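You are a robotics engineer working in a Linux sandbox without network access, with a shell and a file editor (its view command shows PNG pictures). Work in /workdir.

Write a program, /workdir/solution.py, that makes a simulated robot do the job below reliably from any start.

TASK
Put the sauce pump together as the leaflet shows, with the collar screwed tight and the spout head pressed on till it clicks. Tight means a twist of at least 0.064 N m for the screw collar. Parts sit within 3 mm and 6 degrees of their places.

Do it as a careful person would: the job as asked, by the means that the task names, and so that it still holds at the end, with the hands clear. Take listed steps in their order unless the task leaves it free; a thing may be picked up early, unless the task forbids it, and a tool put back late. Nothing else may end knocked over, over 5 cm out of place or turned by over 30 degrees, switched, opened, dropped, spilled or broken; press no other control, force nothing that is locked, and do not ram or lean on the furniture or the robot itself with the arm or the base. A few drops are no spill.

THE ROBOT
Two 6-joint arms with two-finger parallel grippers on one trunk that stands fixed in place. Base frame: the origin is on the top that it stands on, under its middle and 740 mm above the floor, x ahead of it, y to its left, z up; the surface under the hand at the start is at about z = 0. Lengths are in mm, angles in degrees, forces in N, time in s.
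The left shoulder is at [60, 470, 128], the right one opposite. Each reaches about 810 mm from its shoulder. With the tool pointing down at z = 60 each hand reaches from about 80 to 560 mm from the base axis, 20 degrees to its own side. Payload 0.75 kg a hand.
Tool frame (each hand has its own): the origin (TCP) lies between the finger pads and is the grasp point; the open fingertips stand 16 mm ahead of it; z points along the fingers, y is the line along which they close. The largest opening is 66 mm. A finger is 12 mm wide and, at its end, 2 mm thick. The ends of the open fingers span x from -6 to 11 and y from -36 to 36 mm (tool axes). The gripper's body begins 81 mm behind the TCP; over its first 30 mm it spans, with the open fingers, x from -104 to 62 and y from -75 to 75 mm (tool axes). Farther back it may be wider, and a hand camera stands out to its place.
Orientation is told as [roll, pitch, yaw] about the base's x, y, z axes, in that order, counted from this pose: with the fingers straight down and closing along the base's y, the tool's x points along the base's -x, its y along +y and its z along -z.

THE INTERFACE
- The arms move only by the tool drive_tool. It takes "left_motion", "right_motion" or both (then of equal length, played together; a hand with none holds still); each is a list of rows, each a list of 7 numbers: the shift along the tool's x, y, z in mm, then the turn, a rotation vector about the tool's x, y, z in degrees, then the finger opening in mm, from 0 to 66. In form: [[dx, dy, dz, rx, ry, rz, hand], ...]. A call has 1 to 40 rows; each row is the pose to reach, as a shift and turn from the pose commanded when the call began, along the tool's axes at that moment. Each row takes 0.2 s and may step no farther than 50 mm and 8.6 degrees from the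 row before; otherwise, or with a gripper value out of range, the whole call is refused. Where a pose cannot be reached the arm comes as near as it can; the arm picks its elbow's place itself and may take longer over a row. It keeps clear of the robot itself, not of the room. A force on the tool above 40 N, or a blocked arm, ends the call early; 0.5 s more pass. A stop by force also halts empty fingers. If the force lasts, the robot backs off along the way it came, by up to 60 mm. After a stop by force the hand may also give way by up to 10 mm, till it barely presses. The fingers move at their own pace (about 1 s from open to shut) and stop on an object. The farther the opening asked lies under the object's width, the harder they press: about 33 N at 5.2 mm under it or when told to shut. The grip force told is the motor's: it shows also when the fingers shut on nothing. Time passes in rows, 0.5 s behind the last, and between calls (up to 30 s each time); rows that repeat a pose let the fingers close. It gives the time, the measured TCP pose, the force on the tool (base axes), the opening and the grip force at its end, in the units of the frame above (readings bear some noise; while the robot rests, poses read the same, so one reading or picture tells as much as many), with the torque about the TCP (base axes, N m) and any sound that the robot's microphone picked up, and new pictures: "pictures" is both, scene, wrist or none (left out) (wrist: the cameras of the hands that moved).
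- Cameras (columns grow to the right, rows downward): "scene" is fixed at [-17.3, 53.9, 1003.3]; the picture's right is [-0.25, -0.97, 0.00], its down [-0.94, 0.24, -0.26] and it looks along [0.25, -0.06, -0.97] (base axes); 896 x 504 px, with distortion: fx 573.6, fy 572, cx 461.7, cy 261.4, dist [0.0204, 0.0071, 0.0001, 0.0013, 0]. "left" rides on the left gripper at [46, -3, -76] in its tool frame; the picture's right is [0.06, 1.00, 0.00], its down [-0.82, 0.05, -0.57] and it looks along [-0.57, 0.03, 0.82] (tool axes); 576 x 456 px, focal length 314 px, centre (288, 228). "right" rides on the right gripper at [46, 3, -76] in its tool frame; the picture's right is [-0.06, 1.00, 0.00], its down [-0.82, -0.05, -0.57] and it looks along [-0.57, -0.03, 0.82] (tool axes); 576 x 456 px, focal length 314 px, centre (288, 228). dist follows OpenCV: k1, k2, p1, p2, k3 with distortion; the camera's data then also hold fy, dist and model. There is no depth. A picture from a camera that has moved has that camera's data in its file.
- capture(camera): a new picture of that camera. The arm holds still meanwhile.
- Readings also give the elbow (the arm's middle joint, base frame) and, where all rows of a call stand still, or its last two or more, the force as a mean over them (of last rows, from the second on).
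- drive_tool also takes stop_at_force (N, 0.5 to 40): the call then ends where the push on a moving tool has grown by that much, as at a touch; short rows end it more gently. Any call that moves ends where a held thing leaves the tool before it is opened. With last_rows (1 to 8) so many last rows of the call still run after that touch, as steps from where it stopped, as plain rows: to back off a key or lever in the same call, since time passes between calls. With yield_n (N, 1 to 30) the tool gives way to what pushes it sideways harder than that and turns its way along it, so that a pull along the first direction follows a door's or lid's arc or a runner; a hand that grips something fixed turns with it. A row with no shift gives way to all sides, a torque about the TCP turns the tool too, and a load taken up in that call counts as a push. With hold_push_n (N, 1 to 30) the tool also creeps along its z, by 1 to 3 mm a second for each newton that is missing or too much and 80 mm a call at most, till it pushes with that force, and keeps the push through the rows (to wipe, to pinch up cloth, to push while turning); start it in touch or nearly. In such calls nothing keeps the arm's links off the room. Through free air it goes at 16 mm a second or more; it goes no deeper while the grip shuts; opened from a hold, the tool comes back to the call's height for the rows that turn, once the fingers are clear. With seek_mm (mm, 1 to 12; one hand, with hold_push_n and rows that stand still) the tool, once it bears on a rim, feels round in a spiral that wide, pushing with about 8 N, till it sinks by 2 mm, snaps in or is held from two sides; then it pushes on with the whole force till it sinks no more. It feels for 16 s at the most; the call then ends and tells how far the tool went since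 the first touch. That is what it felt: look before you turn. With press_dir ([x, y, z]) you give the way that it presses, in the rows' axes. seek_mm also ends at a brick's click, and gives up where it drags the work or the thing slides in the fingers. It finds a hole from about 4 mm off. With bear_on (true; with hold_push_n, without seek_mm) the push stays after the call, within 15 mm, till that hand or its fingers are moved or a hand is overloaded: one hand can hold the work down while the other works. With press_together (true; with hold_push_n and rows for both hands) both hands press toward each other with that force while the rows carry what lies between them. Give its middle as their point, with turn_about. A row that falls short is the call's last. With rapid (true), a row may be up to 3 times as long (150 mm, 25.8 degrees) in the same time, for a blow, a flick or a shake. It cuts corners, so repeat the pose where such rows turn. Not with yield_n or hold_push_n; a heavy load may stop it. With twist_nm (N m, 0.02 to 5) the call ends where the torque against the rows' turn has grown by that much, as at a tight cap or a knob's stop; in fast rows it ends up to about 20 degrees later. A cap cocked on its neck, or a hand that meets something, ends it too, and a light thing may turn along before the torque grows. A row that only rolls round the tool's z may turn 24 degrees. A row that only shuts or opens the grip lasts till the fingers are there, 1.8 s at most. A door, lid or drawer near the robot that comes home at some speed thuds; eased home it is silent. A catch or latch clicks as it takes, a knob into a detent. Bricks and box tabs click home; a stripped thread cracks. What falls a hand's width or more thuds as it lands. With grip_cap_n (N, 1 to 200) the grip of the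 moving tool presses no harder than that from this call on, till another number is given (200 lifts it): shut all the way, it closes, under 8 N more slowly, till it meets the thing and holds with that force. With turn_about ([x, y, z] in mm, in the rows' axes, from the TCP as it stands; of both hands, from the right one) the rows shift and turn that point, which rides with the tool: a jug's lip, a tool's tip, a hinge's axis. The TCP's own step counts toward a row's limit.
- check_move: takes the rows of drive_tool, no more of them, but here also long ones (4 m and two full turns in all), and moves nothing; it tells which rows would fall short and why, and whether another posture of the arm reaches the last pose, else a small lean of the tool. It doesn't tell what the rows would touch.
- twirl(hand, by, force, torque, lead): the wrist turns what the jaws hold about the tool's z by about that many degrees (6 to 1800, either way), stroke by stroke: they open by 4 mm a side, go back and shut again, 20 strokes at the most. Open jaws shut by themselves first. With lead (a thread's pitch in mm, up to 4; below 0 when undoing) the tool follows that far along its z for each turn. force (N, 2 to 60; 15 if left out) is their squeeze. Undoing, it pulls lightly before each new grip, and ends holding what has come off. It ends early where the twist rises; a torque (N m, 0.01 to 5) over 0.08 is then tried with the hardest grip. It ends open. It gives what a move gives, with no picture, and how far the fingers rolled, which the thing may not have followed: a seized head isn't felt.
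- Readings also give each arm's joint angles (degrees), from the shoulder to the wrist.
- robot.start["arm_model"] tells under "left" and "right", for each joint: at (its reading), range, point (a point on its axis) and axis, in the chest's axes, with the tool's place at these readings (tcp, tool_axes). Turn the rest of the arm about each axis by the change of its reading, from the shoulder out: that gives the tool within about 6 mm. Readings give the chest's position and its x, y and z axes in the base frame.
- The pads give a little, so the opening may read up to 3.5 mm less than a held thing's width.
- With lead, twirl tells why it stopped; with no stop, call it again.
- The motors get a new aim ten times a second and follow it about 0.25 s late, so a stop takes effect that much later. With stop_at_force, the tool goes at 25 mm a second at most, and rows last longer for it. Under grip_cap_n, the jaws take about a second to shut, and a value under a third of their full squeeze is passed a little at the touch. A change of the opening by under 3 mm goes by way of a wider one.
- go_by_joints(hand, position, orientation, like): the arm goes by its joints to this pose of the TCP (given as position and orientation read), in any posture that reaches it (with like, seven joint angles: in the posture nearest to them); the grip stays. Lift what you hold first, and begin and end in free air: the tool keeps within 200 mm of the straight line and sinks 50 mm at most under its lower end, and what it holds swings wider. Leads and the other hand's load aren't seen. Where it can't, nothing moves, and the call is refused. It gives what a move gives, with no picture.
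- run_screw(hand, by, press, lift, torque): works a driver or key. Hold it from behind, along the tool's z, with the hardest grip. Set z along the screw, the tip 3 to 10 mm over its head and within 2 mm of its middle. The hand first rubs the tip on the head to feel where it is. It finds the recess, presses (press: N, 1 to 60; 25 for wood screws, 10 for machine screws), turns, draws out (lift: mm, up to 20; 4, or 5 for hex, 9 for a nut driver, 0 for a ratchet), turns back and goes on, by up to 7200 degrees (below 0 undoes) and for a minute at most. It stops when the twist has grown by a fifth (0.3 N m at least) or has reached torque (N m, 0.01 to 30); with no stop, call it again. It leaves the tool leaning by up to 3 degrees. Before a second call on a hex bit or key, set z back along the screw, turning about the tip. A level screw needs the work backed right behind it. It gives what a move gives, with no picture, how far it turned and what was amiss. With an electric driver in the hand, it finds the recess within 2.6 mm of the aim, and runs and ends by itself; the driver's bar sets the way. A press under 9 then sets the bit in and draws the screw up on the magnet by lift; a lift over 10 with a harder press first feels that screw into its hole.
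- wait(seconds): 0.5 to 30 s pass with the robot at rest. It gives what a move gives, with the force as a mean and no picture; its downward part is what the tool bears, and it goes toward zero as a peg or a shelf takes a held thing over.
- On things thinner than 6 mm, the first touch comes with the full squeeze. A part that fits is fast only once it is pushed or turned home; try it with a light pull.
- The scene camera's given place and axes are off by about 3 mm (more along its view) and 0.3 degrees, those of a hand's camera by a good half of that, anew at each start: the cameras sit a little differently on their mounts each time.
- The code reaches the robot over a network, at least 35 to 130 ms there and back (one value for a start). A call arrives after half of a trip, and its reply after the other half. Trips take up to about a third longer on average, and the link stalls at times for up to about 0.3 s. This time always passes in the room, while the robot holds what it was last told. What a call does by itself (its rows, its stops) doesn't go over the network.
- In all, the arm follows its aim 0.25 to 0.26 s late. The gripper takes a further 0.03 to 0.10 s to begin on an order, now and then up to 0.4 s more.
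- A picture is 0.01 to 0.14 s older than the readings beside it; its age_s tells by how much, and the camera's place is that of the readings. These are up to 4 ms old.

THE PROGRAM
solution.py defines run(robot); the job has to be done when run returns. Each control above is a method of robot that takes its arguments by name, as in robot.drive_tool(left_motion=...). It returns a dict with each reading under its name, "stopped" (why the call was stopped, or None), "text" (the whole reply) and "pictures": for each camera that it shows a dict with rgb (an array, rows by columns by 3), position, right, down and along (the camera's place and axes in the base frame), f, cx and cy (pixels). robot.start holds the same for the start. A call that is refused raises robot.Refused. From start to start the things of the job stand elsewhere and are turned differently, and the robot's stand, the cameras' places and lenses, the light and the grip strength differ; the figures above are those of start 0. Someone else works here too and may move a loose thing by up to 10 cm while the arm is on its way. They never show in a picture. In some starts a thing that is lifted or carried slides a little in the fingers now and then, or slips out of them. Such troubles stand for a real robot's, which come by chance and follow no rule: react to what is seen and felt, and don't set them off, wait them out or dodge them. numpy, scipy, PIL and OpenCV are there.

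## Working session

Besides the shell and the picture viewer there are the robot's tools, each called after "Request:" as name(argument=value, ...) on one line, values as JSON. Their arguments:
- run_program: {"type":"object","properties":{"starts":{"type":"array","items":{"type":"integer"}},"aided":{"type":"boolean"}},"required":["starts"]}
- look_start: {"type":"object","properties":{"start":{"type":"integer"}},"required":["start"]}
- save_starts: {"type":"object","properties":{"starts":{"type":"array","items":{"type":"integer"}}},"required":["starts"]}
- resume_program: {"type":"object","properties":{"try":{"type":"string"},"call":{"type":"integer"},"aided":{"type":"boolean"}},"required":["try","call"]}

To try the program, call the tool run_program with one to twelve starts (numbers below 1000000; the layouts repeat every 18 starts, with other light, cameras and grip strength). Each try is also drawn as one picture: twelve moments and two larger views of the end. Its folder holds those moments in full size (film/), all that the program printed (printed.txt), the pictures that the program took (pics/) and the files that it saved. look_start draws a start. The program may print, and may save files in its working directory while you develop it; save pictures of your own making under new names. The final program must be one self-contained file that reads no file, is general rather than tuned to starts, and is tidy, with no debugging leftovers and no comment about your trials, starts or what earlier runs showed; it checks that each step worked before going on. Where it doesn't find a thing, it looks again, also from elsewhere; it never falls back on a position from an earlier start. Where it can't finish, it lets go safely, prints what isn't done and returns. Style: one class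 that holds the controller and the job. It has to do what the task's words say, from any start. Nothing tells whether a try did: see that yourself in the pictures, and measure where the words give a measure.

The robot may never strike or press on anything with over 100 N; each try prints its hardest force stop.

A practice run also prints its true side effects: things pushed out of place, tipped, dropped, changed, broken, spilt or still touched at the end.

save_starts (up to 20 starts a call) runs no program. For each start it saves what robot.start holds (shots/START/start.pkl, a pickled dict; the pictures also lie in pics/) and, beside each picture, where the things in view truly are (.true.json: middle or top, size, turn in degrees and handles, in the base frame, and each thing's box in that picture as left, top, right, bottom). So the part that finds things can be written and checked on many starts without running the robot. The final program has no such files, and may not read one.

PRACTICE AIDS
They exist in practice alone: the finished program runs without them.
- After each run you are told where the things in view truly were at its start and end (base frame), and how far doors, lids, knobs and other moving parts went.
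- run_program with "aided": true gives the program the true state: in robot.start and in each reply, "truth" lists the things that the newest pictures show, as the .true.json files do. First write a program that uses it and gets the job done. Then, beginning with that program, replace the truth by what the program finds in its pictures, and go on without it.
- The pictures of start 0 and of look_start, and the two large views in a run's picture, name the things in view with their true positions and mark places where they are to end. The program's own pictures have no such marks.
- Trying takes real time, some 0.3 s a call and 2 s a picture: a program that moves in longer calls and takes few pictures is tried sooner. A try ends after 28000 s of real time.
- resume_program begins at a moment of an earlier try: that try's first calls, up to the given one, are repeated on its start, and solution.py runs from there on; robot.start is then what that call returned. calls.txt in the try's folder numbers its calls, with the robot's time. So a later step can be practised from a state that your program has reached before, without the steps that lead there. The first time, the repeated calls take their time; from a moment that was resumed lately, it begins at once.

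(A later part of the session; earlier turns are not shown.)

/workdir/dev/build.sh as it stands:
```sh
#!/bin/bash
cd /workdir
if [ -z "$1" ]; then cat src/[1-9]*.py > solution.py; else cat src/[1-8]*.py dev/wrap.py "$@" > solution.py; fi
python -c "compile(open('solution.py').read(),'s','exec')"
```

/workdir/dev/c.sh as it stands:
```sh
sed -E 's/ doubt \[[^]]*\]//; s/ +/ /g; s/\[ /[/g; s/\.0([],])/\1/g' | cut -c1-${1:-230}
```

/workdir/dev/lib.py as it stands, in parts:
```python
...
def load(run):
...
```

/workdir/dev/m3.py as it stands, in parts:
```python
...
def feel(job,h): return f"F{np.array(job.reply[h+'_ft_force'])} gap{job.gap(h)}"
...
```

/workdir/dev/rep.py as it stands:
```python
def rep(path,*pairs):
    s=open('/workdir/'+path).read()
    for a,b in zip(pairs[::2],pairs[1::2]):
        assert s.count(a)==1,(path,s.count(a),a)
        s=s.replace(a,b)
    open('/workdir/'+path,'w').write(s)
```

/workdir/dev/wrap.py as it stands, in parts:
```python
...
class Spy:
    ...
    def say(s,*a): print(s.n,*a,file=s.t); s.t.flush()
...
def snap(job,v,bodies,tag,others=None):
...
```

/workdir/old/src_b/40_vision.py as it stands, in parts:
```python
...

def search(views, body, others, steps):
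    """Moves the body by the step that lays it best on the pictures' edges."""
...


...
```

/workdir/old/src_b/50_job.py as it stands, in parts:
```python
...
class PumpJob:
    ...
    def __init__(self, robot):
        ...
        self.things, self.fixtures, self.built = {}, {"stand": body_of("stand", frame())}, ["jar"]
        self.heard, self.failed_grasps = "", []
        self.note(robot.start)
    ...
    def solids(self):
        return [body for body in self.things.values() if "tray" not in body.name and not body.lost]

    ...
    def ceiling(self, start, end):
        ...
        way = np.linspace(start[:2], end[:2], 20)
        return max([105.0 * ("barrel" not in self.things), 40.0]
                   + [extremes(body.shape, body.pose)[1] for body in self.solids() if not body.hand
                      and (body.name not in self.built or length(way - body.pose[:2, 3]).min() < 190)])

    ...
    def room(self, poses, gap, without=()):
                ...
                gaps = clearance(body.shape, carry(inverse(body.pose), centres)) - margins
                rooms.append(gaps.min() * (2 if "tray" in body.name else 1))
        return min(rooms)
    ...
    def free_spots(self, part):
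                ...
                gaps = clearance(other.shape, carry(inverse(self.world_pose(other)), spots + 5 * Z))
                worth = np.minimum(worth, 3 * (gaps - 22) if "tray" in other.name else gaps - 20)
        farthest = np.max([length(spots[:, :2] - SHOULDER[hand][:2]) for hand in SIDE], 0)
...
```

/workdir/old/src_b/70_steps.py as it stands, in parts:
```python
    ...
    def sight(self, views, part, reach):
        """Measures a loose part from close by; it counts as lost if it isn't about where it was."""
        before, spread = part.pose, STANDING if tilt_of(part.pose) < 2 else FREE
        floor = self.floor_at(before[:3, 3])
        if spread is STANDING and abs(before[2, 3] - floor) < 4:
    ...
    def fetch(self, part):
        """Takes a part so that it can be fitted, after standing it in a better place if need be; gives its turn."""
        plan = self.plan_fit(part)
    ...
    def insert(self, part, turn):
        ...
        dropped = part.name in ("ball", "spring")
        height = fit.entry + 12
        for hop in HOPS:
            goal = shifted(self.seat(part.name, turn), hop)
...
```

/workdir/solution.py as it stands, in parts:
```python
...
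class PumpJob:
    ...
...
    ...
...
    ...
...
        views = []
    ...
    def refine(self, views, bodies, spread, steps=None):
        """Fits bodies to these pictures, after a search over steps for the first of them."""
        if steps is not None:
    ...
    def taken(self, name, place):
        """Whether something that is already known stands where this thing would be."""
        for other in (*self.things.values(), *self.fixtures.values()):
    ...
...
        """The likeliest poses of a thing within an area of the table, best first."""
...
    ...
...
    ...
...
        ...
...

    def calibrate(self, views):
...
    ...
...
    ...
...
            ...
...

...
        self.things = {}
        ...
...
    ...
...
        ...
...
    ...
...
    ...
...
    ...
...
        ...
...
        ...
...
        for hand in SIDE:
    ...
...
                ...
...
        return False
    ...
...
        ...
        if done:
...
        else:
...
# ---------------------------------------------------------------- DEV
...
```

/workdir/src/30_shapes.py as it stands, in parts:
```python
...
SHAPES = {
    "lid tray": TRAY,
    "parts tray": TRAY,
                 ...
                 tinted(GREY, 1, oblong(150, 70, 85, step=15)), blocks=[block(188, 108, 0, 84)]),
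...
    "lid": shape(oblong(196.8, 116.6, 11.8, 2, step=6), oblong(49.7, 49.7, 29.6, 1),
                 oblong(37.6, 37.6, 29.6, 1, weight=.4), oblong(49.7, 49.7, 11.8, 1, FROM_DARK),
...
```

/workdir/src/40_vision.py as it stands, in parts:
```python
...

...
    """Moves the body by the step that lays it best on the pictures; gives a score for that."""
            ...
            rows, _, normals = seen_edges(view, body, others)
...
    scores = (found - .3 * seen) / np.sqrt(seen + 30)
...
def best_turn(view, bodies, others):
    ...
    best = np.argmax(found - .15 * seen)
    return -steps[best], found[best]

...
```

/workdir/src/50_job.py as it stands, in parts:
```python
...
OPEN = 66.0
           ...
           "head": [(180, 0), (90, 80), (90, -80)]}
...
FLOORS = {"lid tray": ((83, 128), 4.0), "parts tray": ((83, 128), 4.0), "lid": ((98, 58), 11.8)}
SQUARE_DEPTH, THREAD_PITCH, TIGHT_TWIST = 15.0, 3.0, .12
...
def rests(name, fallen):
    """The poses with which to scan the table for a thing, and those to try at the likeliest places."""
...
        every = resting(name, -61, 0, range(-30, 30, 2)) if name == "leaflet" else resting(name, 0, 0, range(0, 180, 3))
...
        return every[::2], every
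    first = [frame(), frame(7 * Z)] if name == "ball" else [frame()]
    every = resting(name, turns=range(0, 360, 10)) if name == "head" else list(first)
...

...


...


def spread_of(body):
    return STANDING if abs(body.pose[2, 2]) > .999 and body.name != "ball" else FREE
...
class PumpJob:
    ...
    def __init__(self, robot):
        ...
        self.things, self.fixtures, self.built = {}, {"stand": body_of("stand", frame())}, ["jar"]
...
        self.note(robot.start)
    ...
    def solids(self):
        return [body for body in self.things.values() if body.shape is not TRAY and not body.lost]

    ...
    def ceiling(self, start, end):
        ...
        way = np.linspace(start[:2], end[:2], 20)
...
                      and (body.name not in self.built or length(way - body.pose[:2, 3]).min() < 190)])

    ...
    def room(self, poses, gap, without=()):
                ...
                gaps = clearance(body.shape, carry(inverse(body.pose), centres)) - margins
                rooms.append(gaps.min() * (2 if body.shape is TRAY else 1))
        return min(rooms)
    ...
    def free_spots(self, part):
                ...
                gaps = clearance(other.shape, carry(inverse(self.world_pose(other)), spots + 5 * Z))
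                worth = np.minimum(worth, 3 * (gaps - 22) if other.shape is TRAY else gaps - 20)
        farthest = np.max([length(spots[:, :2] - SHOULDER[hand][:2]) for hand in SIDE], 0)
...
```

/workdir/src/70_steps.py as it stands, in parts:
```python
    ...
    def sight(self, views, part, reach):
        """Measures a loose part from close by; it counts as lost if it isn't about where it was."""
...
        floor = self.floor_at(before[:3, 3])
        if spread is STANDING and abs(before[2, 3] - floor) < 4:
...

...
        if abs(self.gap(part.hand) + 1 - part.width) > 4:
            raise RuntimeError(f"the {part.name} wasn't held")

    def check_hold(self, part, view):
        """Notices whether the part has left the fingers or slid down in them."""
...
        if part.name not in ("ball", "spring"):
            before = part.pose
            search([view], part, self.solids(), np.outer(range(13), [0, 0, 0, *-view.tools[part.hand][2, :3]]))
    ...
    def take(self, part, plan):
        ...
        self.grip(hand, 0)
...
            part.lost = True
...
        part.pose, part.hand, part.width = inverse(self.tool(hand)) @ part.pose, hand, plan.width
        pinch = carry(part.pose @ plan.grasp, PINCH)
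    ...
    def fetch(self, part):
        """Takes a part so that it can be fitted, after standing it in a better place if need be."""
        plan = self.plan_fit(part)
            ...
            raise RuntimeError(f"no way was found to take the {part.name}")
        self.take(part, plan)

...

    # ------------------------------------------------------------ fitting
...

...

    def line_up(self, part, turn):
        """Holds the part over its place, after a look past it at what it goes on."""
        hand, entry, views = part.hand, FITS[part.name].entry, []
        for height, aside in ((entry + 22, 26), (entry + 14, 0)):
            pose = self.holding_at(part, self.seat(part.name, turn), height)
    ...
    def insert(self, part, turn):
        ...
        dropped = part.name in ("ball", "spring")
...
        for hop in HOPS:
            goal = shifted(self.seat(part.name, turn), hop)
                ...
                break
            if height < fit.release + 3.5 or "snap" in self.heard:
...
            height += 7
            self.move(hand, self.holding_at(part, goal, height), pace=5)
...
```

```bash
cd /workdir; cat > src/60_find.py <<'E'

    # ------------------------------------------------------------ looking about

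    def view_from(self, hand, point, turn, pitch, distance):
        """A list of one picture of a point, from about this turn off the arm's own direction; empty if none can be had."""
        options, top, yaw = [], self.ceiling(point, point) + 12, heading(point - SHOULDER[hand]) + turn
        for more_turn in range(-180, 180, 20):
            for lean in (0, -15, 15, -30, -45):
                poses = (looking_at(point, yaw + more_turn, pitch + lean, distance + more) for more in range(0, 160, 30))
                pose = next((pose for pose in poses if hand_bottom(pose) > top), None)
                if pose is not None:
                    options.append((abs(more_turn) / 30 + abs(lean) / 12 + self.strain(hand, pose) / 2, pose))
        for cost, pose in sorted(options, key=lambda option: option[0]):
            if cost < np.inf and self.room([pose], OPEN) > 20 and self.joints_to(hand, pose) is not None:
                return [self.view_at(hand, pose)]
        return []

    def view_at(self, hand, pose):
        self.park(OTHER[hand])
        self.opening[hand] = OPEN
        self.go_over(hand, pose)
        return self.look(hand)

    def views_of(self, point, turns, pitch, distance, hand=None):
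        """Pictures of a point from several sides, by the nearest empty hand."""
        hand = hand or min(SIDE, key=lambda one: length(point - SHOULDER[one]) + 1000 * bool(self.held(one)))
        return [view for turn in turns for view in self.view_from(hand, point, turn, pitch, distance)]

    def survey(self, more_turn=0):
        """Pictures of the whole table, from both hands and, with the arms out of its way, the scene camera."""
        views = []
        for hand, side in SIDE.items():
            for x, y, turn, pitch in SURVEY if not self.held(hand) else ():
                views += self.view_from(hand, np.array([x, side * y, 30.0]), side * (turn + more_turn), pitch, 270)
            self.park(hand)
        return [self.look("scene")] + views

    # ------------------------------------------------------------ finding things

    def refine(self, views, bodies, spread, steps=None):
        """Fits bodies to these pictures, after a search over steps for the first of them."""
        if steps is not None:
            search(views, bodies[0], self.solids(), steps)
        for body in bodies:
            body.guess, body.spread = body.pose, np.array(spread, float)
        adjust(views, bodies, self.solids(), self.errors, (3, 2, 1.5, 1, 1))
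        for body in bodies:
            body.match *= min(1.0, .3 + colour_match(views, body, self.solids()))

    def taken(self, name, place):
        """Whether something that is already known stands where this thing would be."""
        for other in (*self.things.values(), *self.fixtures.values()):
            if other.name != name and not other.lost and not other.hand:
                local = carry(inverse(other.pose), place + 6 * Z)
                if other.shape is TRAY:
                    if SHAPES[name] is TRAY and length(local) < 150:
                        return True
                elif (name, other.name) != ("lid tray", "lid") and clearance(other.shape, local) < 4:
                    return True
        return False

    def scan(self, views, name, area, fallen=False):
        """The likeliest poses of a thing within an area of the table, best first."""
        (first, every), probe, hits = rests(name, fallen), body_of(name, frame()), []
        step = 2.5 if name in SMALL else 4
        steps = grid(0, 0, 0, (12 * step, step), (12 * step, step), 0)
        (west, south), (east, north) = area + [[12 * step], [12 * step]]
        for centre in np.mgrid[west:east:25 * step, south:north:25 * step, :1].reshape(3, -1).T:
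            steps[:, 5] = self.floor_at(steps[:, 3:] + centre) if name in SMALL else 0
            for pose in first:
                probe.pose = shifted(pose, centre)
                hits.append((search(views, probe, (), steps, 2), probe.pose[:3, 3] - pose[:3, 3]))
        places, found = [], []
        for hit, place in sorted(hits, key=lambda hit: -hit[0]):
            if len(places) == 10 or places and hit < .3 * found[0][0] - 1:
                break
            if all(length(place - other) > 12 for other in places) and not self.taken(name, place):
                places.append(place)
                bodies = [body_of(name, shifted(pose, place)) for pose in every]
                scores = [search(views, body, self.solids(), grid(0, 0, 0, (6, 1), (6, 1), 0)) for body in bodies]
                found.append((max(scores), bodies[np.argmax(scores)]))
        found = [body for _, body in sorted(found, key=lambda hit: -hit[0])[:4]]
        for body in found:
            self.refine(views, [body], spread_of(body))
        return sorted(found, key=lambda body: -body.match * body.seen / (body.seen + 30))

    def find(self, name, views, area=TABLE, fallen=False):
        """Looks for a thing in these pictures, and takes closer ones where it is in doubt; tells if it was found."""
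        for body in self.scan(views, name, area, fallen)[:3]:
            if .25 < body.match and (body.match < SURE_MATCH or body.seen < 120 or name in SMALL and tilt_of(body.pose) > 9):
                closer = self.views_of(middle_of(body), (-50, 50), 5, 190 if name in SMALL else 280)
                body = next(iter(self.scan(closer, name, around(middle_of(body), 25), fallen)), body)
            if body.match > LEAST_MATCH:
                self.things[name] = body
                return True
        return False

    def find_again(self, name):
        """Looks for a thing about where it was last known, then all over the table."""
        if name in self.things:
            place = middle_of(self.things[name]) * [1, 1, 0]
            views = self.views_of(place + 30 * Z, (-70, 0, 70), 15, 290)
            if any(self.find(name, views, around(place, 150), fallen) for fallen in (False, True)):
                return
        views = self.survey(self.setbacks % 3 * 25 - 25)
        if not any(self.find(name, views, TABLE, fallen) for fallen in (False, True)):
            raise RuntimeError(f"the {name} wasn't found")

    def calibrate(self, views):
        """Works out the errors of both arms and all cameras from the large things' outlines."""
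        large, hiding = [self.things[name] for name in LARGE if name in self.things], self.solids()
        self.errors.update({hand: 0 * ERROR_SPREAD for hand in SIDE})
        for view in views:
            set_camera(view, self.errors)
        for hand in SIDE:
            self.errors[hand] = rough_errors([view for view in views if view.name == hand], large, hiding)
        for view in views:
            set_camera(view, self.errors)
        for body in large:
            body.guess, body.spread = body.pose, np.array([.1, .1, 3, 5, 5, .3])
        adjust(views, large, hiding, self.errors, (6, 5, 4, 3, 2, 1.5, 1, 1), True)

    def find_large(self, views, least):
        """Looks in these pictures for the large things that aren't known yet; tells whether any turned up."""
        known = len(self.things)
        for name in LARGE:
            if name not in self.things and (name != "lid tray" or "lid" in self.things):
                area = around(self.things["lid"].pose[:3, 3], 90) if name == "lid tray" else TABLE
                self.things.update({name: body for body in self.scan(views, name, area)[:1] if body.match > least})
        return len(self.things) > known

    def face_label(self, views):
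        """Turns the jar's frame so that its label faces along -y."""
        jar = self.things["jar"]
        for more_turns in ((-80, 0, 80), (-130, 130), ()):
            sides = [body_of("label", jar.pose @ upright(0 * Z, turn)) for turn in (0, 180)]
            scores = [search(views, side, [jar], np.zeros((1, 6))) for side in sides]
            if max(scores) > .5 and abs(scores[0] - scores[1]) > 2:
                jar.pose = sides[np.argmax(scores)].pose
                return
            views = views + self.views_of(middle_of(jar), more_turns, -15, 280)
        raise RuntimeError("the jar's label wasn't found")

    def get_to_know_table(self):
        """Finds the large things, calibrates the arms against them, and finds the leaflet and the small parts."""
        self.things = {}
        views = self.survey(self.setbacks % 3 * 25)
        any(self.find_large([view], .5) for view in views)
        if self.things:
            self.calibrate(views)
            if self.find_large(views, LEAST_MATCH):
                self.calibrate(views)
        if any(name not in self.things or self.things[name].match < LEAST_MATCH for name in ("jar", "lid")):
            raise RuntimeError("the jar or the lid wasn't found")
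        for body in self.scan(views, "leaflet", BEHIND_TABLE)[:1]:
            self.fixtures.update({"leaflet": body} if body.match > SURE_MATCH else {})
        missing = [name for name in SMALL if not self.find(name, views)]
        self.face_label(views)
        for name in missing:
            if name not in self.things:
                self.find_again(name)

    def find_pump_again(self):
        """Finds the jar, or the lid on it, after it was moved; what is in it has gone along."""
        jar, top = self.things["jar"], self.things[self.built[min(1, len(self.built) - 1)]]
        before = top.pose
        for name in self.built:
            self.things[name].lost = True
        views = self.views_of(middle_of(jar), (-70, 0, 70), 5, 320)
        tries = [body_of(top.name, before @ upright(0 * Z, turn)) for turn in range(-84, 90, 6)]
        scores = [search(views, body, (), grid(0, 0, (2, 2), (120, 3), (120, 3), 0), 2) for body in tries]
        best = tries[np.argmax(scores)]
        self.refine(views, [best], STANDING)
        if best.match < LEAST_MATCH:
            raise RuntimeError("the jar wasn't found")
        for name in self.built:
            self.things[name].pose, self.things[name].lost = best.pose @ inverse(before) @ self.things[name].pose, False
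E
cat > /tmp/e.py <<'E'
exec(open('/workdir/dev/rep.py').read())
rep('src/30_shapes.py','''    "lid": shape(''','''    "label": shape(tinted(RED, 1, *(line([x, -55, 35], [x, -55, 51]) for x in range(-35, 36, 7)))),
    "lid": shape(''')
rep('src/40_vision.py','def search(views, body, others, steps):','def search(views, body, others, steps, stride=1):',
'total += sweep(view, rows, normals, origin, (steps.reshape(-1, 3) @ axes.T).reshape(-1, 6))',
'''turned = (steps.reshape(-1, 3) @ axes.T).reshape(-1, 6)
            total += stride * sweep(view, rows[::stride], normals[::stride], origin, turned)''',
'''    return -steps[best], found[best]''','''    return -steps[best], found[best]''')
rep('src/50_job.py','TABLE = np.array([[-50, -425], [575, 450]])\n','''LARGE, SMALL = ("lid", "lid tray", "parts tray", "jar"), ("collar", "head", "barrel", "plunger", "spring", "ball")
TABLE, BEHIND_TABLE = np.array([[-70, -440], [550, 440]]), np.array([[420, -250], [720, 350]])
LEAST_MATCH, SURE_MATCH = .33, .42
# Where the left hand looks to see its half of the table, and from which turn and pitch.
SURVEY = ((270, 300, 20, 25), (270, 300, -70, 5), (130, 240, -50, 20), (60, 150, 0, 15), (250, 110, -70, 15),
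          (270, 100, 20, -5), (300, 60, -10, 30), (300, 130, 100, 10), (420, 220, 30, 10))
''',
'resting(name, -63, 0, range(-30, 30, 2))','resting(name, -61, 0, range(-30, 30, 2))',
'''    if name not in PINCHES or name == "lid":''','''    if name not in SMALL:''',
'''        return every[::2], every
''','''        every = [shifted(pose, 4 * Z * (name == "lid")) for pose in every]
        return every[::2], every
''',
'''def spread_of(body):''','''def middle_of(body):
    return carry(body.pose, Z * np.mean(extremes(body.shape, frame())))


def around(place, reach):
    return place[:2] + np.array([[-reach], [reach]])


def spread_of(body):''',
'''self.heard, self.failed_grasps = "", []''','''self.heard, self.failed_grasps, self.setbacks = "", [], 0''',
'''if "tray" not in body.name and not body.lost]''','''if body.shape is not TRAY and not body.lost]''',
'''(2 if "tray" in body.name else 1)''','''(2 if body.shape is TRAY else 1)''',
'''if "tray" in other.name else''','''if other.shape is TRAY else''',
'''        return max([105.0 * ("barrel" not in self.things), 40.0]
                   + [extremes(body.shape, body.pose)[1] for body in self.solids() if not body.hand
''','''        return max([105.0 * ("barrel" not in self.built), 40.0]
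                   + [extremes(body.shape, body.pose)[1] for body in self.things.values() if not body.hand
''')
rep('src/70_steps.py',
'''        before, spread = part.pose, STANDING if tilt_of(part.pose) < 2 else FREE
''','''        before, spread = part.pose, spread_of(part)
''',
'''    def check_hold(self, part, view):
        """Notices whether the part has left the fingers or slid down in them."""
        if abs(self.gap(part.hand) + 1 - part.width) > 4:
            raise RuntimeError(f"the {part.name} wasn't held")
''','''    def check_grip(self, part):
        if abs(self.gap(part.hand) + 1 - part.width) > 4:
            raise RuntimeError(f"the {part.name} wasn't held")

    def check_hold(self, part, view):
        """Notices whether the part has left the fingers or slid down in them."""
        self.check_grip(part)
''',
'''        part.pose, part.hand, part.width = inverse''','''        if abs(self.gap(hand) + 1 - plan.width) > 4:
            self.grip(hand, plan.width + plan.spare)
            part.lost = True
            raise RuntimeError(f"the fingers missed the {part.name}")
        part.pose, part.hand, part.width = inverse''',
'''        self.take(part, plan)
        return yaw_of(plan.goal) - yaw_of(self.things["jar"].pose)
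''','''        self.take(part, plan)

    def put_aside(self, part):
        """Stands a held part on a free spot."""
        options = [(cost + self.strain(part.hand, pose) + 12 / max(.01, self.room([pose], part.width + 14)), goal)
                   for spot, cost in self.free_spots(part) for goal in (upright(spot, yaw) for yaw in range(0, 360, 30))
                   for pose in [self.holding_at(part, goal, 5)]]
        self.set_down(part, min(options, key=lambda option: option[0])[1])
''',
' if need be; gives its turn."""',' if need be."""',
'''    def line_up(self, part, turn):
        """Holds the part over its place, after a look past it at what it goes on."""
        hand, entry, views = part.hand, FITS[part.name].entry, []
''','''    def easiest_turn(self, part):
        """The turn at which a held part is best fitted, or None if it can't be as it is held."""
        fit, costs = FITS[part.name], {}
        for turn in fit.turns:
            poses = [self.holding_at(part, self.seat(part.name, turn), up) for up in (fit.entry + 12, fit.release)]
            costs[turn] = (3 * self.strain(part.hand, poses[0]) + self.strain(part.hand, poses[1])
                           + 12 / max(.01, self.room(poses, part.width + 14, self.built)))
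        turn = min(costs, key=costs.get)
        return turn if costs[turn] < 100 and tilt_of(part.pose @ frame(axes=DOWN)) < fit.lean + 12 else None

    def line_up(self, part, turn):
        """Holds the part over its place, after a look past it at what it goes on."""
        hand, entry, views = part.hand, FITS[part.name].entry, []
''',
'''            if height < fit.release + 3.5 or "snap" in self.heard:
                return
''','''            if height < fit.release + 3.5 or "snap" in self.heard:
                return self.check_grip(part)
''',
'''        height = fit.entry + 12
        for hop in HOPS:''','''        height, self.heard = fit.entry + 12, ""
        for hop in HOPS:''')
E
python /tmp/e.py
cat > src/80_work.py <<'E'

    # ------------------------------------------------------------ checking

    def peek(self, hand):
        """A picture straight down the barrel."""
        eye = carry(self.things["barrel"].pose, 227 * Z)
        poses = [frame(eye, pointing(yaw, pitch)) @ frame(-MOUNT[hand][:3, 3])
                 for yaw in range(0, 360, 20) for pitch in (5, 15)]
        pose = min(poses, key=lambda pose: self.strain(hand, pose))
        self.view_at(hand, pose)
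        self.settle(hand, pose, 1.5)
        view = self.look(hand)
        self.sight_pump([view])
        return view

    def is_seated(self, part, hand):
        """Looks whether a part is in its place.  If it isn't, it is known where it sits instead, or lost."""
        name, fit = part.name, FITS[part.name]
        seat = self.seat(name, fit.turns[0])
        if name in ("ball", "spring"):
            self.peek(hand)
            part.pose, part.lost = seat, False
            return True
        top = carry(seat, Z * extremes(part.shape, frame())[1])
        views = self.views_of(top, (-45, 45), -10, 190, hand)
        if name != "lid":
            self.sight_pump(views)
            seat = self.seat(name, fit.turns[0])
        part.pose = min((seat @ upright(0 * Z, turn - fit.turns[0]) for turn in fit.turns),
                        key=lambda pose: abs(wrap(yaw_of(pose) - yaw_of(part.pose))))
        seat, part.lost = part.pose, False
        steps = grid(0, 0, (12, 3) if name in ("head", "lid") else 0, (3, 1.5), (3, 1.5), (fit.entry / 2 + 6, 1))
        self.refine(views, [part], (3, 3, 5, 3, 3, 3), steps + [0, 0, 0, 0, 0, fit.entry / 2])
        if part.match < LEAST_MATCH:
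            part.pose, part.lost = seat, True
            return False
        off = step_between(seat, part.pose)
        if abs(off[5]) > 2.5 or tilt_of(part.pose) > 4 or name != "lid" and length(off[3:5]) > 3:
            return False
        part.pose = shifted(part.pose, -off[5] * Z)
        return True

    # ------------------------------------------------------------ the job

    def fit(self, name):
        """Gets one part into its place from wherever it is now."""
        if self.things["jar"].lost:
            self.find_pump_again()
        if self.things[name].lost:
            self.find_again(name)
        part = self.things[name]
        if part.hand and self.easiest_turn(part) is None:
            self.put_aside(part)
        if not part.hand:
            self.fetch(part)
        hand, turn = part.hand, self.easiest_turn(part)
        if turn is None:
            raise RuntimeError(f"the {name} couldn't be fitted as it was held")
        self.line_up(part, turn)
        self.insert(part, turn)
        self.release(part, 10 if name in ("ball", "spring") else 14)
        if name == "collar" and not self.screw_on(hand, part):
            raise RuntimeError("the collar didn't get tight")
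        if not self.is_seated(part, hand):
            raise RuntimeError(f"the {name} didn't sit in its place")
        self.built.append(name)

    def get_clear(self):
        """After a setback: finds out whether a part is still held, and lifts the hands off whatever they touch."""
        for hand in SIDE:
            part = self.held(hand)
            if part:
                self.grip(hand, 0)
                if self.gap(hand) < 3:
                    part.pose, part.hand, part.lost = self.world_pose(part), None, True
                    self.grip(hand, part.width + 8)
                else:
                    part.width = self.gap(hand) + 1
            here = self.tool(hand)
            if length(here[:3, 3] - PARK[hand][:3, 3]) > 50:
                self.move(hand, *self.climb(hand, here, here[2, 3] + 30)[1:2], pace=10)
                self.reset_aim(hand)

    def keep_trying(self, step, *arguments):
        """Begins a step anew after each setback, a few times at most; tells whether it got done."""
        for attempt in range(ATTEMPTS):
            try:
                if attempt:
                    self.get_clear()
                step(*arguments)
                return True
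            except (RuntimeError, self.robot.Refused) as setback:
                self.setbacks += 1
                print(f"Setback: {setback}.")
        return False

    def let_go(self):
        for hand in SIDE:
            if self.held(hand):
                self.put_aside(self.held(hand))
            self.park(hand)

    def work(self):
        done = self.keep_trying(self.get_to_know_table) and all(self.keep_trying(self.fit, name) for name in FITS)
        self.keep_trying(self.let_go)
        if done:
            print("The pump is put together.")
        else:
            print("Not fitted:", ", ".join(name for name in FITS if name not in self.built))
E
cat > src/90_run.py <<'E'


def run(robot):
    PumpJob(robot).work()
E
python - <<'E'
exec(open('/workdir/dev/rep.py').read())
rep('src/50_job.py','LEAST_MATCH, SURE_MATCH = .33, .42','LEAST_MATCH, SURE_MATCH, ATTEMPTS = .33, .42, 7')
E
cat > dev/m4.py <<'E'
def traced(name,after):
    f=getattr(PumpJob,name)
    def g(self,*a,**k):
        t=time.process_time(); r=f(self,*a,**k); self.dt=time.process_time()-t; after(self,r,*a,**k); return r
    setattr(PumpJob,name,g)
_refine=PumpJob.refine
def refine(self,views,bodies,spread,steps=None):
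    old=[b.pose for b in bodies]; _refine(self,views,bodies,spread,steps); who=sys._getframe(1).f_code.co_name
    if who=='scan' or not views: return
    for b,o in zip(bodies,old):
        w=self.world_pose(b); self.robot.say(' ',who,b.name,'by',step_between(o,b.pose).round(1),'m%.2f s%.0f'%(b.match,b.seen),'at',w[:3,3].round(1),'yaw%.0f tilt%.1f'%(yaw_of(w),tilt_of(w)),('in %s'%b.pose[:3,3].round(1)) if b.hand else '',tr(self,b.name))
    for k,v in enumerate(views[-2:] if who=='is_seated' else views[-1:]): snap(self,v,bodies,who+'_'+bodies[0].name+'ab'[k])
PumpJob.refine=refine
def brief(b): return f"{middle_of(b).round().astype(int)} y{yaw_of(b.pose):.0f} t{tilt_of(b.pose):.0f} m{b.match:.2f} s{b.seen:.0f}"
traced('scan',lambda s,r,V,n,*a: s.robot.say('scan',n,len(V),'t%.0f'%s.dt,*[brief(b)+' |' for b in r[:2]],tr(s,n)))
traced('plan',lambda s,r,p,g,l,h: hasattr(p,'shape') and s.robot.say('plan',p.name,'none' if r is None else f'{r.hand} {r.cost:.1f} {r.spare} {s.joints_to(r.hand,p.pose@r.grasp).round()} {r.goal[:3,3].round()}','t%.1f'%s.dt))
traced('lower',lambda s,r,p,g,h,l,*a: s.robot.say('lower',p.name,'from %.1f to %.1f'%(h,r),'off',(s.world_pose(p)[:2,3]-g[:2,3]).round(1),feel(s,p.hand)))
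traced('turn_in',lambda s,r,p,g,h: s.robot.say('turn_in','%.0f deg'%wrap(yaw_of(r[0])-yaw_of(g)),'%.1f -> %.1f'%(h,r[1])))
traced('screw_on',lambda s,r,*a: s.robot.say('screw_on',r))
traced('peek',lambda s,r,*a: snap(s,r,[],'peek%d'%len(s.built)))
traced('face_label',lambda s,r,*a: s.robot.say('label: jar yaw %.0f'%yaw_of(s.things['jar'].pose),tr(s,'jar')))
traced('calibrate',lambda s,r,V: s.robot.say('cal',len(V),'t%.1f'%s.dt,*[(n,step_between(b.guess,b.pose)[2:5].round(1),round(b.match,2)) for n,b in s.things.items() if n in LARGE]))
traced('get_to_know_table',lambda s,r: checkpoint(s,'cal'))
traced('fit',lambda s,r,n: (s.robot.say('DONE',tr(s,n),s.heard),checkpoint(s,n)))
_print=print; JOB=[]
def print(*a):
    JOB[0].robot.say('PRINT',*a); _print(*[str(x)[:90] for x in a])
def safe(f):
    def run(robot):
        job=PumpJob(Spy(robot)); JOB[:]=[job]
        try: f(job)
        except Exception: job.robot.say(traceback.format_exc()); _print(traceback.format_exc()[-300:])
    return run
E
cat > dev/full.py <<'E'
@safe
def run(job): job.work()
E
dev/build.sh dev/m4.py dev/full.py; grep -n "def parked\|if part.match < .2" src/*
```

```text
src/70_steps.py:10:        if part.match < .2:
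```

Request:
run_program(starts=[10,14], aided=true)

```text
start 10: the program crashed; ended at 93 s after 40 calls; force stops 0; side effects: none; picture: runs/021_start10/film.png
truly, at the start (base frame, mm): sauce jar middle [245.0, 110.0, 43.0], turned 97.0 degrees; pump lid middle [313.0, 327.0, 19.0], turned -6.0 degrees; pump barrel middle [447.0, 52.0, 51.0], turned 102.0 degrees; valve ball middle [391.0, 6.0, 8.0], turned -111.0 degrees; pump spring middle [451.0, -252.0, 18.0], turned -158.0 degrees; plunger middle [407.0, -101.0, 47.0], turned -77.0 degrees; screw collar middle [331.0, -88.0, 13.0], turned -27.0 degrees; spout head middle [135.0, -136.0, 17.0], turned 143.0 degrees; green parts tray middle [306.0, -124.0, 8.0], turned -89.0 degrees; sauce pump leaflet middle [609.0, 102.0, 133.0], turned -89.0 degrees; green lid tray middle [313.0, 327.0, 5.0], turned -96.0 degrees; glass cloth middle [577.0, -257.0, 27.0], its own corners [[539.0, -300.0, 1.0], [548.0, -386.0, 6.0], [612.0, -285.0, 1.0], [522.0, -140.0, 11.0]], 17% lying open
truly, at the end (base frame, mm): sauce jar middle [245.0, 110.0, 43.0], turned 97.0 degrees; pump lid middle [313.0, 327.0, 19.0], turned -6.0 degrees; pump barrel middle [447.0, 52.0, 51.0], turned 102.0 degrees; valve ball middle [391.0, 6.0, 8.0], turned -111.0 degrees; pump spring middle [451.0, -252.0, 18.0], turned -158.0 degrees; plunger middle [407.0, -101.0, 47.0], turned -77.0 degrees; screw collar middle [331.0, -88.0, 13.0], turned -27.0 degrees; spout head middle [135.0, -136.0, 17.0], turned 143.0 degrees; teal t-shirt middle [382.0, 583.0, 44.0], its own corners (two of the hem, then the upper outer ends) [[288.0, 575.0, 3.0], [392.0, 601.0, 2.0], [301.0, 454.0, 12.0], [313.0, 642.0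, 1.0]], the middle of its top edge [492.0, 551.0, 5.0], 12% lying open; green lid tray middle [313.0, 327.0, 5.0], turned -96.0 degrees; green parts tray middle [306.0, -124.0, 8.0], turned -89.0 degrees; glass cloth middle [577.0, -257.0, 27.0], its own corners [[539.0, -300.0, 1.0], [548.0, -386.0, 6.0], [612.0, -285.0, 1.0], [522.0, -140.0, 11.0]], 17% lying open
Traceback (most recent call last):
  File "solution.py", line 1600, in run
    try: f(job)
         ~^^^^^
  File "solution.py", line 1604, in run
    def run(job): job.work()
                  ~~~~~~~~^^
  File "solution.py", line 1526, in work
    done = self.keep_trying(self.get_to_know_table) and all(self.keep_trying(self.fit, name) for name in FITS)
           ~~~~~~~~~~~~~~~~^^^^^^^^^^^^^^^^^^^^^^^^
  File "solution.py", line 1512, in keep_trying
    step(*arguments)
    ~~~~^^^^^^^^^^^^
  File "solution.py", line 1573, in g
    t=time.process_time(); r=f(self,*a,**k); self.dt=time.process_time()-t; after(self,r,*a,**k); return r
                             ~^^^^^^^^^^^^^
  File "solution.py", line 1158, in get_to_know_table
    views = self.survey(self.setbacks % 3 * 25)
  File "solution.py", line 1047, in survey
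    return [self.look("scene")] + views
            ~~~~~~~~~^^^^^^^^^
  File "solution.py", line 780, in look
    reply, gap = self.robot.capture(camera=camera), None
                 ~~~~~~~~~~~~~~~~~~^^^^^^^^^^^^^^^
  File "solution.py", line 1555, in call
    r=f(**kw); s.n+=1; s.put(name,kw,r); return r
                       ~~~~~^^^^^^^^^^^
  File "solution.py", line 1550, in put
    if extra and name!='start': s.say('  >>',name,' | '.join(extra)[:400])
                                ~~~~~^^^^^^^^^^^^^^^^^^^^^^^^^^^^^^^^^^^^^
  File "solution.py", line 1551, in say
    def say(s,*a): print(s.n,*a,file=s.t); s.t.flush()
                   ~~~~~^^^^^^^^^^^^^^^^^
TypeError: print() got an unexpected keyword argument 'file'

During handling of the above exception, another exception occurred:

Traceback (most recent call last):
  File "solution.py", line 1601, in run
    except Exception: job.robot.say(traceback.format_exc()); _print(traceback.format_exc()[-300:])
                      ~~~~~~~~~~~~~^^^^^^^^^^^^^^^^^^^^^^^^
  File "solution.py", line 1551, in say
    def say(s,*a): print(s.n,*a,file=s.t); s.t.flush()
                   ~~~~~^^^^^^^^^^^^^^^^^
TypeError: print() got an unexpected keyword argument 'file'

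start 14: the program crashed; ended at 94 s after 40 calls; force stops 0; side effects: none; picture: runs/021_start14/film.png
truly, at the start (base frame, mm): sauce jar middle [259.0, 101.0, 43.0], turned 85.0 degrees; pump lid middle [268.0, 337.0, 19.0], turned -3.0 degrees; pump barrel middle [440.0, 40.0, 51.0], turned 27.0 degrees; valve ball middle [349.0, -144.0, 12.0], turned -173.0 degrees; pump spring middle [409.0, -59.0, 22.0], turned 32.0 degrees; plunger middle [222.0, -169.0, 47.0], turned -79.0 degrees; screw collar middle [258.0, -232.0, 9.0], turned 95.0 degrees; spout head middle [437.0, -167.0, 21.0], turned 67.0 degrees; green parts tray middle [300.0, -120.0, 8.0], turned -90.0 degrees; sauce pump leaflet middle [600.0, 100.0, 133.0], turned -90.0 degrees; green lid tray middle [268.0, 337.0, 5.0], turned -93.0 degrees; glass cloth middle [577.0, -257.0, 27.0], its own corners [[539.0, -300.0, 1.0], [548.0, -386.0, 6.0], [612.0, -285.0, 1.0], [522.0, -140.0, 11.0]], 17% lying open
truly, at the end (base frame, mm): sauce jar middle [259.0, 101.0, 43.0], turned 85.0 degrees; pump lid middle [268.0, 337.0, 19.0], turned -3.0 degrees; pump barrel middle [440.0, 40.0, 51.0], turned 27.0 degrees; valve ball middle [349.0, -144.0, 12.0], turned -173.0 degrees; pump spring middle [409.0, -59.0, 22.0], turned 32.0 degrees; plunger middle [222.0, -169.0, 47.0], turned -79.0 degrees; screw collar middle [258.0, -232.0, 9.0], turned 95.0 degrees; spout head middle [437.0, -167.0, 21.0], turned 67.0 degrees; teal t-shirt middle [382.0, 583.0, 44.0], its own corners (two of the hem, then the upper outer ends) [[288.0, 575.0, 3.0], [392.0, 601.0, 2.0], [301.0, 454.0, 12.0], [313.0, 642.0, 1.0]], the middle of its top edge [492.0, 551.0, 5.0], 12% lying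 open; green lid tray middle [268.0, 337.0, 5.0], turned -93.0 degrees; box of nitrile gloves middle [480.0, -800.0, 241.0], turned 90.0 degrees; glass cloth middle [577.0, -257.0, 27.0], its own corners [[539.0, -300.0, 1.0], [548.0, -386.0, 6.0], [612.0, -285.0, 1.0], [522.0, -140.0, 11.0]], 17% lying open; green parts tray middle [300.0, -120.0, 8.0], turned -90.0 degrees
Traceback (most recent call last):
  File "solution.py", line 1600, in run
    try: f(job)
         ~^^^^^
  File "solution.py", line 1604, in run
    def run(job): job.work()
                  ~~~~~~~~^^
  File "solution.py", line 1526, in work
    done = self.keep_trying(self.get_to_know_table) and all(self.keep_trying(self.fit, name) for name in FITS)
           ~~~~~~~~~~~~~~~~^^^^^^^^^^^^^^^^^^^^^^^^
  File "solution.py", line 1512, in keep_trying
    step(*arguments)
    ~~~~^^^^^^^^^^^^
  File "solution.py", line 1573, in g
    t=time.process_time(); r=f(self,*a,**k); self.dt=time.process_time()-t; after(self,r,*a,**k); return r
                             ~^^^^^^^^^^^^^
  File "solution.py", line 1158, in get_to_know_table
    views = self.survey(self.setbacks % 3 * 25)
  File "solution.py", line 1047, in survey
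    return [self.look("scene")] + views
            ~~~~~~~~~^^^^^^^^^
  File "solution.py", line 780, in look
    reply, gap = self.robot.capture(camera=camera), None
                 ~~~~~~~~~~~~~~~~~~^^^^^^^^^^^^^^^
  File "solution.py", line 1555, in call
    r=f(**kw); s.n+=1; s.put(name,kw,r); return r
                       ~~~~~^^^^^^^^^^^
  File "solution.py", line 1550, in put
    if extra and name!='start': s.say('  >>',name,' | '.join(extra)[:400])
                                ~~~~~^^^^^^^^^^^^^^^^^^^^^^^^^^^^^^^^^^^^^
  File "solution.py", line 1551, in say
    def say(s,*a): print(s.n,*a,file=s.t); s.t.flush()
                   ~~~~~^^^^^^^^^^^^^^^^^
TypeError: print() got an unexpected keyword argument 'file'

During handling of the above exception, another exception occurred:

Traceback (most recent call last):
  File "solution.py", line 1601, in run
    except Exception: job.robot.say(traceback.format_exc()); _print(traceback.format_exc()[-300:])
                      ~~~~~~~~~~~~~^^^^^^^^^^^^^^^^^^^^^^^^
  File "solution.py", line 1551, in say
    def say(s,*a): print(s.n,*a,file=s.t); s.t.flush()
                   ~~~~~^^^^^^^^^^^^^^^^^
TypeError: print() got an unexpected keyword argument 'file'
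```

```bash
cd /workdir; sed -i 's/def say(s,\*a): print(s.n,\*a,file=s.t); s.t.flush()/def say(s,*a): s.t.write(" ".join(map(str,(s.n,*a)))+"\\n"); s.t.flush()/' dev/wrap.py; grep -n "def say" dev/wrap.py; dev/build.sh dev/m4.py dev/full.py
```

```text
20:    def say(s,*a): s.t.write(" ".join(map(str,(s.n,*a)))+"\n"); s.t.flush()
```

Request:
run_program(starts=[10,14], aided=true)

```text
start 10: the program ran to its end; ended at 93 s after 40 calls; force stops 0; side effects: none; picture: runs/022_start10/film.png
truly, at the start (base frame, mm): sauce jar middle [245.0, 110.0, 43.0], turned 97.0 degrees; pump lid middle [313.0, 327.0, 19.0], turned -6.0 degrees; pump barrel middle [447.0, 52.0, 51.0], turned 102.0 degrees; valve ball middle [391.0, 6.0, 8.0], turned -111.0 degrees; pump spring middle [451.0, -252.0, 18.0], turned -158.0 degrees; plunger middle [407.0, -101.0, 47.0], turned -77.0 degrees; screw collar middle [331.0, -88.0, 13.0], turned -27.0 degrees; spout head middle [135.0, -136.0, 17.0], turned 143.0 degrees; green parts tray middle [306.0, -124.0, 8.0], turned -89.0 degrees; sauce pump leaflet middle [609.0, 102.0, 133.0], turned -89.0 degrees; green lid tray middle [313.0, 327.0, 5.0], turned -96.0 degrees; glass cloth middle [577.0, -257.0, 27.0], its own corners [[539.0, -300.0, 1.0], [548.0, -386.0, 6.0], [612.0, -285.0, 1.0], [522.0, -140.0, 11.0]], 17% lying open
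truly, at the end (base frame, mm): sauce jar middle [245.0, 110.0, 43.0], turned 97.0 degrees; pump lid middle [313.0, 327.0, 19.0], turned -6.0 degrees; pump barrel middle [447.0, 52.0, 51.0], turned 102.0 degrees; valve ball middle [391.0, 6.0, 8.0], turned -111.0 degrees; pump spring middle [451.0, -252.0, 18.0], turned -158.0 degrees; plunger middle [407.0, -101.0, 47.0], turned -77.0 degrees; screw collar middle [331.0, -88.0, 13.0], turned -27.0 degrees; spout head middle [135.0, -136.0, 17.0], turned 143.0 degrees; teal t-shirt middle [382.0, 583.0, 44.0], its own corners (two of the hem, then the upper outer ends) [[288.0, 575.0, 3.0], [392.0, 601.0, 2.0], [301.0, 454.0, 12.0], [313.0, 642.0, 1.0]], the middle of its top edge [492.0, 551.0, 5.0], 12% lying open; green lid tray middle [313.0, 327.0, 5.0], turned -96.0 degrees; green parts tray middle [306.0, -124.0, 8.0], turned -89.0 degrees; glass cloth middle [577.0, -257.0, 27.0], its own corners [[539.0, -300.0, 1.0], [548.0, -386.0, 6.0], [612.0, -285.0, 1.0], [522.0, -140.0, 11.0]], 17% lying open
n <lambda>
    traced('scan',lambda s,r,V,n,*a: s.robot.say('scan',n,len(V),'t%.0f'%s.dt,*[brief(b)+' |' for b in r[:2]],tr(s,n)))
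                                                                                                              ^^
NameError: name 'tr' is not defined. Did you mean: 'r'?

start 14: the program ran to its end; ended at 95 s after 40 calls; force stops 0; side effects: none; picture: runs/022_start14/film.png
truly, at the start (base frame, mm): sauce jar middle [259.0, 101.0, 43.0], turned 85.0 degrees; pump lid middle [268.0, 337.0, 19.0], turned -3.0 degrees; pump barrel middle [440.0, 40.0, 51.0], turned 27.0 degrees; valve ball middle [349.0, -144.0, 12.0], turned -173.0 degrees; pump spring middle [409.0, -59.0, 22.0], turned 32.0 degrees; plunger middle [222.0, -169.0, 47.0], turned -79.0 degrees; screw collar middle [258.0, -232.0, 9.0], turned 95.0 degrees; spout head middle [437.0, -167.0, 21.0], turned 67.0 degrees; green parts tray middle [300.0, -120.0, 8.0], turned -90.0 degrees; sauce pump leaflet middle [600.0, 100.0, 133.0], turned -90.0 degrees; green lid tray middle [268.0, 337.0, 5.0], turned -93.0 degrees; glass cloth middle [577.0, -257.0, 27.0], its own corners [[539.0, -300.0, 1.0], [548.0, -386.0, 6.0], [612.0, -285.0, 1.0], [522.0, -140.0, 11.0]], 17% lying open
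truly, at the end (base frame, mm): sauce jar middle [259.0, 101.0, 43.0], turned 85.0 degrees; pump lid middle [268.0, 337.0, 19.0], turned -3.0 degrees; pump barrel middle [440.0, 40.0, 51.0], turned 27.0 degrees; valve ball middle [349.0, -144.0, 12.0], turned -173.0 degrees; pump spring middle [409.0, -59.0, 22.0], turned 32.0 degrees; plunger middle [222.0, -169.0, 47.0], turned -79.0 degrees; screw collar middle [258.0, -232.0, 9.0], turned 95.0 degrees; spout head middle [437.0, -167.0, 21.0], turned 67.0 degrees; teal t-shirt middle [382.0, 583.0, 44.0], its own corners (two of the hem, then the upper outer ends) [[288.0, 575.0, 3.0], [392.0, 601.0, 2.0], [301.0, 454.0, 12.0], [313.0, 642.0, 1.0]], the middle of its top edge [492.0, 551.0, 5.0], 12% lying open; green lid tray middle [268.0, 337.0, 5.0], turned -93.0 degrees; box of nitrile gloves middle [480.0, -800.0, 241.0], turned 90.0 degrees; glass cloth middle [577.0, -257.0, 27.0], its own corners [[539.0, -300.0, 1.0], [548.0, -386.0, 6.0], [612.0, -285.0, 1.0], [522.0, -140.0, 11.0]], 17% lying open; green parts tray middle [300.0, -120.0, 8.0], turned -90.0 degrees
n <lambda>
    traced('scan',lambda s,r,V,n,*a: s.robot.say('scan',n,len(V),'t%.0f'%s.dt,*[brief(b)+' |' for b in r[:2]],tr(s,n)))
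                                                                                                              ^^
NameError: name 'tr' is not defined. Did you mean: 'r'?
```

```bash
cd /workdir; head -4 dev/m3.py | tail -1 >/dev/null; sed -n 1,4p dev/m3.py > /tmp/h; cat /tmp/h dev/m4.py > /tmp/m4; mv /tmp/m4 dev/m4.py; head -6 dev/m4.py
cat > dev/names.py <<'E'
import symtable,builtins,sys,re
src=open('/workdir/solution.py').read(); top=symtable.symtable(src,'s','exec'); known={s.get_name() for s in top.get_symbols() if s.is_assigned() or s.is_imported() or s.is_namespace()}|set(dir(builtins))
def walk(t):
    for s in t.get_symbols():
        if s.is_global() and s.is_referenced() and s.get_name() not in known: print('UNDEFINED',s.get_name(),'in',t.get_name())
    for c in t.get_children(): walk(c)
walk(top)
defs=set(re.findall(r'    def (\w+)\(self',src))
for m in set(re.findall(r'self\.(\w+)\(',src))-defs: print('NO METHOD',m)
E
echo 'python dev/names.py' >> dev/build.sh
cat > dev/replay.py <<'E'
import sys,pickle,os,runpy,cv2,numpy as np
f=open(f'/workdir/runs/{sys.argv[1]}/log.pkl','rb'); os.makedirs('/tmp/rp',exist_ok=True); os.chdir('/tmp/rp')
class End(BaseException): pass
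def nxt():
    try: e=pickle.load(f)
    except EOFError: raise End
    for p in e['pictures'].values(): p['rgb']=cv2.imdecode(np.frombuffer(p.pop('png'),np.uint8),1)[:,:,::-1].copy()
    return e
class R:
    class Refused(Exception): pass
    start=nxt()
    def __getattr__(s,n):
        def call(**kw):
            e=nxt()
            if e['call']!=n or set(e['kw'])!=set(kw) or kw.get('pictures')!=e['kw'].get('pictures'): print('DIVERGED at',e['n']); raise End
            return e
        return call
try: runpy.run_path('/workdir/solution.py')['run'](R())
except End: print('end of log')
E
dev/build.sh dev/m4.py dev/full.py; export OMP_NUM_THREADS=1 OPENBLAS_NUM_THREADS=1; time python dev/replay.py 022_start14; cat /tmp/rp/dev.txt | dev/c.sh
```

```text
def tr(job,n):
    t=job.robot.truth.get(n)
    return f"{n}:{t['centre']} z{t['foot_top_z']} yaw{t['yaw']} tilt{t['tilt']}" if t else n+':?'
def feel(job,h): return f"F{np.array(job.reply[h+'_ft_force'])} gap{job.gap(h)}"
def traced(name,after):
    f=getattr(PumpJob,name)
end of log
real	2m42.740s
user	2m41.792s
sys	0m0.823s
bash: dev/c.sh: Permission denied
```

```bash
cd /workdir; chmod +x dev/c.sh; cat /tmp/rp/dev.txt | dev/c.sh
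```

```text
40 >> capture taken
40 scan lid 1 t5 [271 352 14] y177 t0 m0.53 s133 | [272 354 14] y-2 t0 m0.52 s133 | lid:[268, 337, 19] z[4, 33] yaw-3.0 tilt0
40 scan lid tray 1 t1 [260 332 7] y87 t0 m0.32 s78 | [261 337 7] y87 t0 m0.31 s78 | lid tray:[268, 337, 5] z[0, 10] yaw-93.0 tilt0
40 scan parts tray 1 t5 [292 -119 7] y90 t0 m0.40 s114 | [292 -119 7] y90 t0 m0.40 s114 | parts tray:[300, -120, 8] z[0, 16] yaw-90.0 tilt0
40 scan jar 1 t4 [256 101 42] y85 t0 m0.47 s117 | [260 149 42] y85 t0 m0.31 s110 | jar:[259, 101, 43] z[0, 85] yaw85.0 tilt0
40 cal 19 t2.3 ('lid', array([-0.1, -2. , -8. ]), np.float64(0.67))
40 scan lid tray 19 t7 [269 345 -2] y87 t0 m0.55 s704 | [269 345 -2] y87 t0 m0.55 s704 | lid tray:[268, 337, 5] z[0, 10] yaw-93.0 tilt0
40 scan parts tray 19 t69 [301 -124 2] y90 t0 m0.22 s1215 | [303 -124 2] y90 t0 m0.21 s1215 | parts tray:[300, -120, 8] z[0, 16] yaw-90.0 tilt0
40 scan jar 19 t50 [262 108 32] y85 t0 m0.48 s1420 | [259 95 37] y85 t0 m0.29 s1410 | jar:[259, 101, 43] z[0, 85] yaw85.0 tilt0
40 cal 19 t2.8 ('lid', array([0.3, 1. , -2.8]), np.float64(0.7)) ('lid tray', array([0.3, 1.2, -2.9]), np.float64(0.63)) ('jar', array([0.2, 1.5, -3.4]), np.float64(0.58))
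40 scan leaflet 19 t10 [580 99 128] y1 t60 m0.54 s492 | [582 162 125] y0 t60 m0.45 s453 | leaflet:?
40 scan collar 19 t3 [263 -229 2] y180 t180 m0.28 s791 | [547 -255 5] y180 t180 m0.19 s473 | collar:[258, -232, 9] z[0, 17] yaw95.0 tilt0
```

```bash
cd /workdir; cat > /tmp/e.py <<'E'
exec(open('/workdir/dev/rep.py').read())
rep('src/60_find.py',
'''        any(self.find_large([view], .5) for view in views)
        if self.things:
            self.calibrate(views)
            if self.find_large(views, LEAST_MATCH):
                self.calibrate(views)
        if any(name not in self.things or self.things[name].match < LEAST_MATCH for name in ("jar", "lid")):
''','''        for view in views[self.setbacks % 2:]:
            self.find_large([view], .28 if view.name == "scene" else .5)
        for _ in range(2 * bool(self.things)):
            self.calibrate(views)
            self.things = {name: body for name, body in self.things.items() if body.match > SURE_MATCH}
            if not self.find_large(views, LEAST_MATCH):
                break
        if "jar" not in self.things or "lid" not in self.things:
''')
E
python /tmp/e.py; dev/build.sh dev/m4.py dev/full.py; export OMP_NUM_THREADS=1 OPENBLAS_NUM_THREADS=1; time python dev/replay.py 022_start14; cat /tmp/rp/dev.txt | dev/c.sh
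```

```text
end of log
40 >> capture taken
40 scan lid 1 t5 [271 352 14] y177 t0 m0.53 s133 | [272 354 14] y-2 t0 m0.52 s133 | lid:[268, 337, 19] z[4, 33] yaw-3.0 tilt0
40 scan lid tray 1 t1 [260 332 7] y87 t0 m0.32 s78 | [261 337 7] y87 t0 m0.31 s78 | lid tray:[268, 337, 5] z[0, 10] yaw-93.0 tilt0
40 scan parts tray 1 t5 [292 -119 7] y90 t0 m0.40 s114 | [292 -119 7] y90 t0 m0.40 s114 | parts tray:[300, -120, 8] z[0, 16] yaw-90.0 tilt0
40 scan jar 1 t4 [256 101 42] y85 t0 m0.47 s117 | [260 149 42] y85 t0 m0.31 s110 | jar:[259, 101, 43] z[0, 85] yaw85.0 tilt0
40 cal 19 t5.2 ('lid', array([-0.2, -1.9, 6.1]), np.float64(0.25)) ('lid tray', array([0.4, 7.3, 4.5]), np.float64(0.63)) ('parts tray', array([0.4, 8.5, -1.8]), np.float64(0.55)) ('jar', array([0.1, 3.2, -1.5]), np.float64(0.57))
40 scan lid 19 t68 [268 337 23] y-3 t0 m0.70 s1145 | [268 337 23] y177 t0 m0.70 s1145 | lid:[268, 337, 19] z[4, 33] yaw-3.0 tilt0
40 cal 19 t4.1 ('lid tray', array([-0. , 2. , 0.8]), np.float64(0.63)) ('parts tray', array([0. , 2. , 0.8]), np.float64(0.55)) ('jar', array([-0. , 1.9, 0.9]), np.float64(0.57)) ('lid', array([0. , 2. , 0.9]), np.float64(0.7))
40 scan leaflet 19 t10 [584 101 131] y-0 t60 m0.58 s496 | [584 91 133] y-1 t61 m0.51 s494 | leaflet:?
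40 scan collar 19 t4 [260 -233 9] y0 t0 m0.54 s1036 | [548 -255 8] y-0 t0 m0.14 s623 | collar:[258, -232, 9] z[0, 17] yaw95.0 tilt0
40 scan head 19 t10 [415 -157 21] y-23 t0 m0.50 s1013 | head:[437, -167, 21] z[4, 37] yaw67.0 tilt0
40 scan barrel 19 t4 [443 40 52] y0 t0 m0.58 s895 | barrel:[440, 40, 51] z[0, 102] yaw27.0 tilt0
40 scan plunger 19 t3 [225 -170 47] y-0 t0 m0.65 s645 | plunger:[222, -169, 47] z[4, 90] yaw-79.0 tilt0
40 scan spring 19 t3 [413 -59 21] y0 t0 m0.41 s486 | [553 -314 18] y-0 t0 m0.22 s301 | spring:[409, -59, 22] z[4, 40] yaw32.0 tilt0
real	2m10.038s
user	2m8.105s
sys	0m1.592s
```

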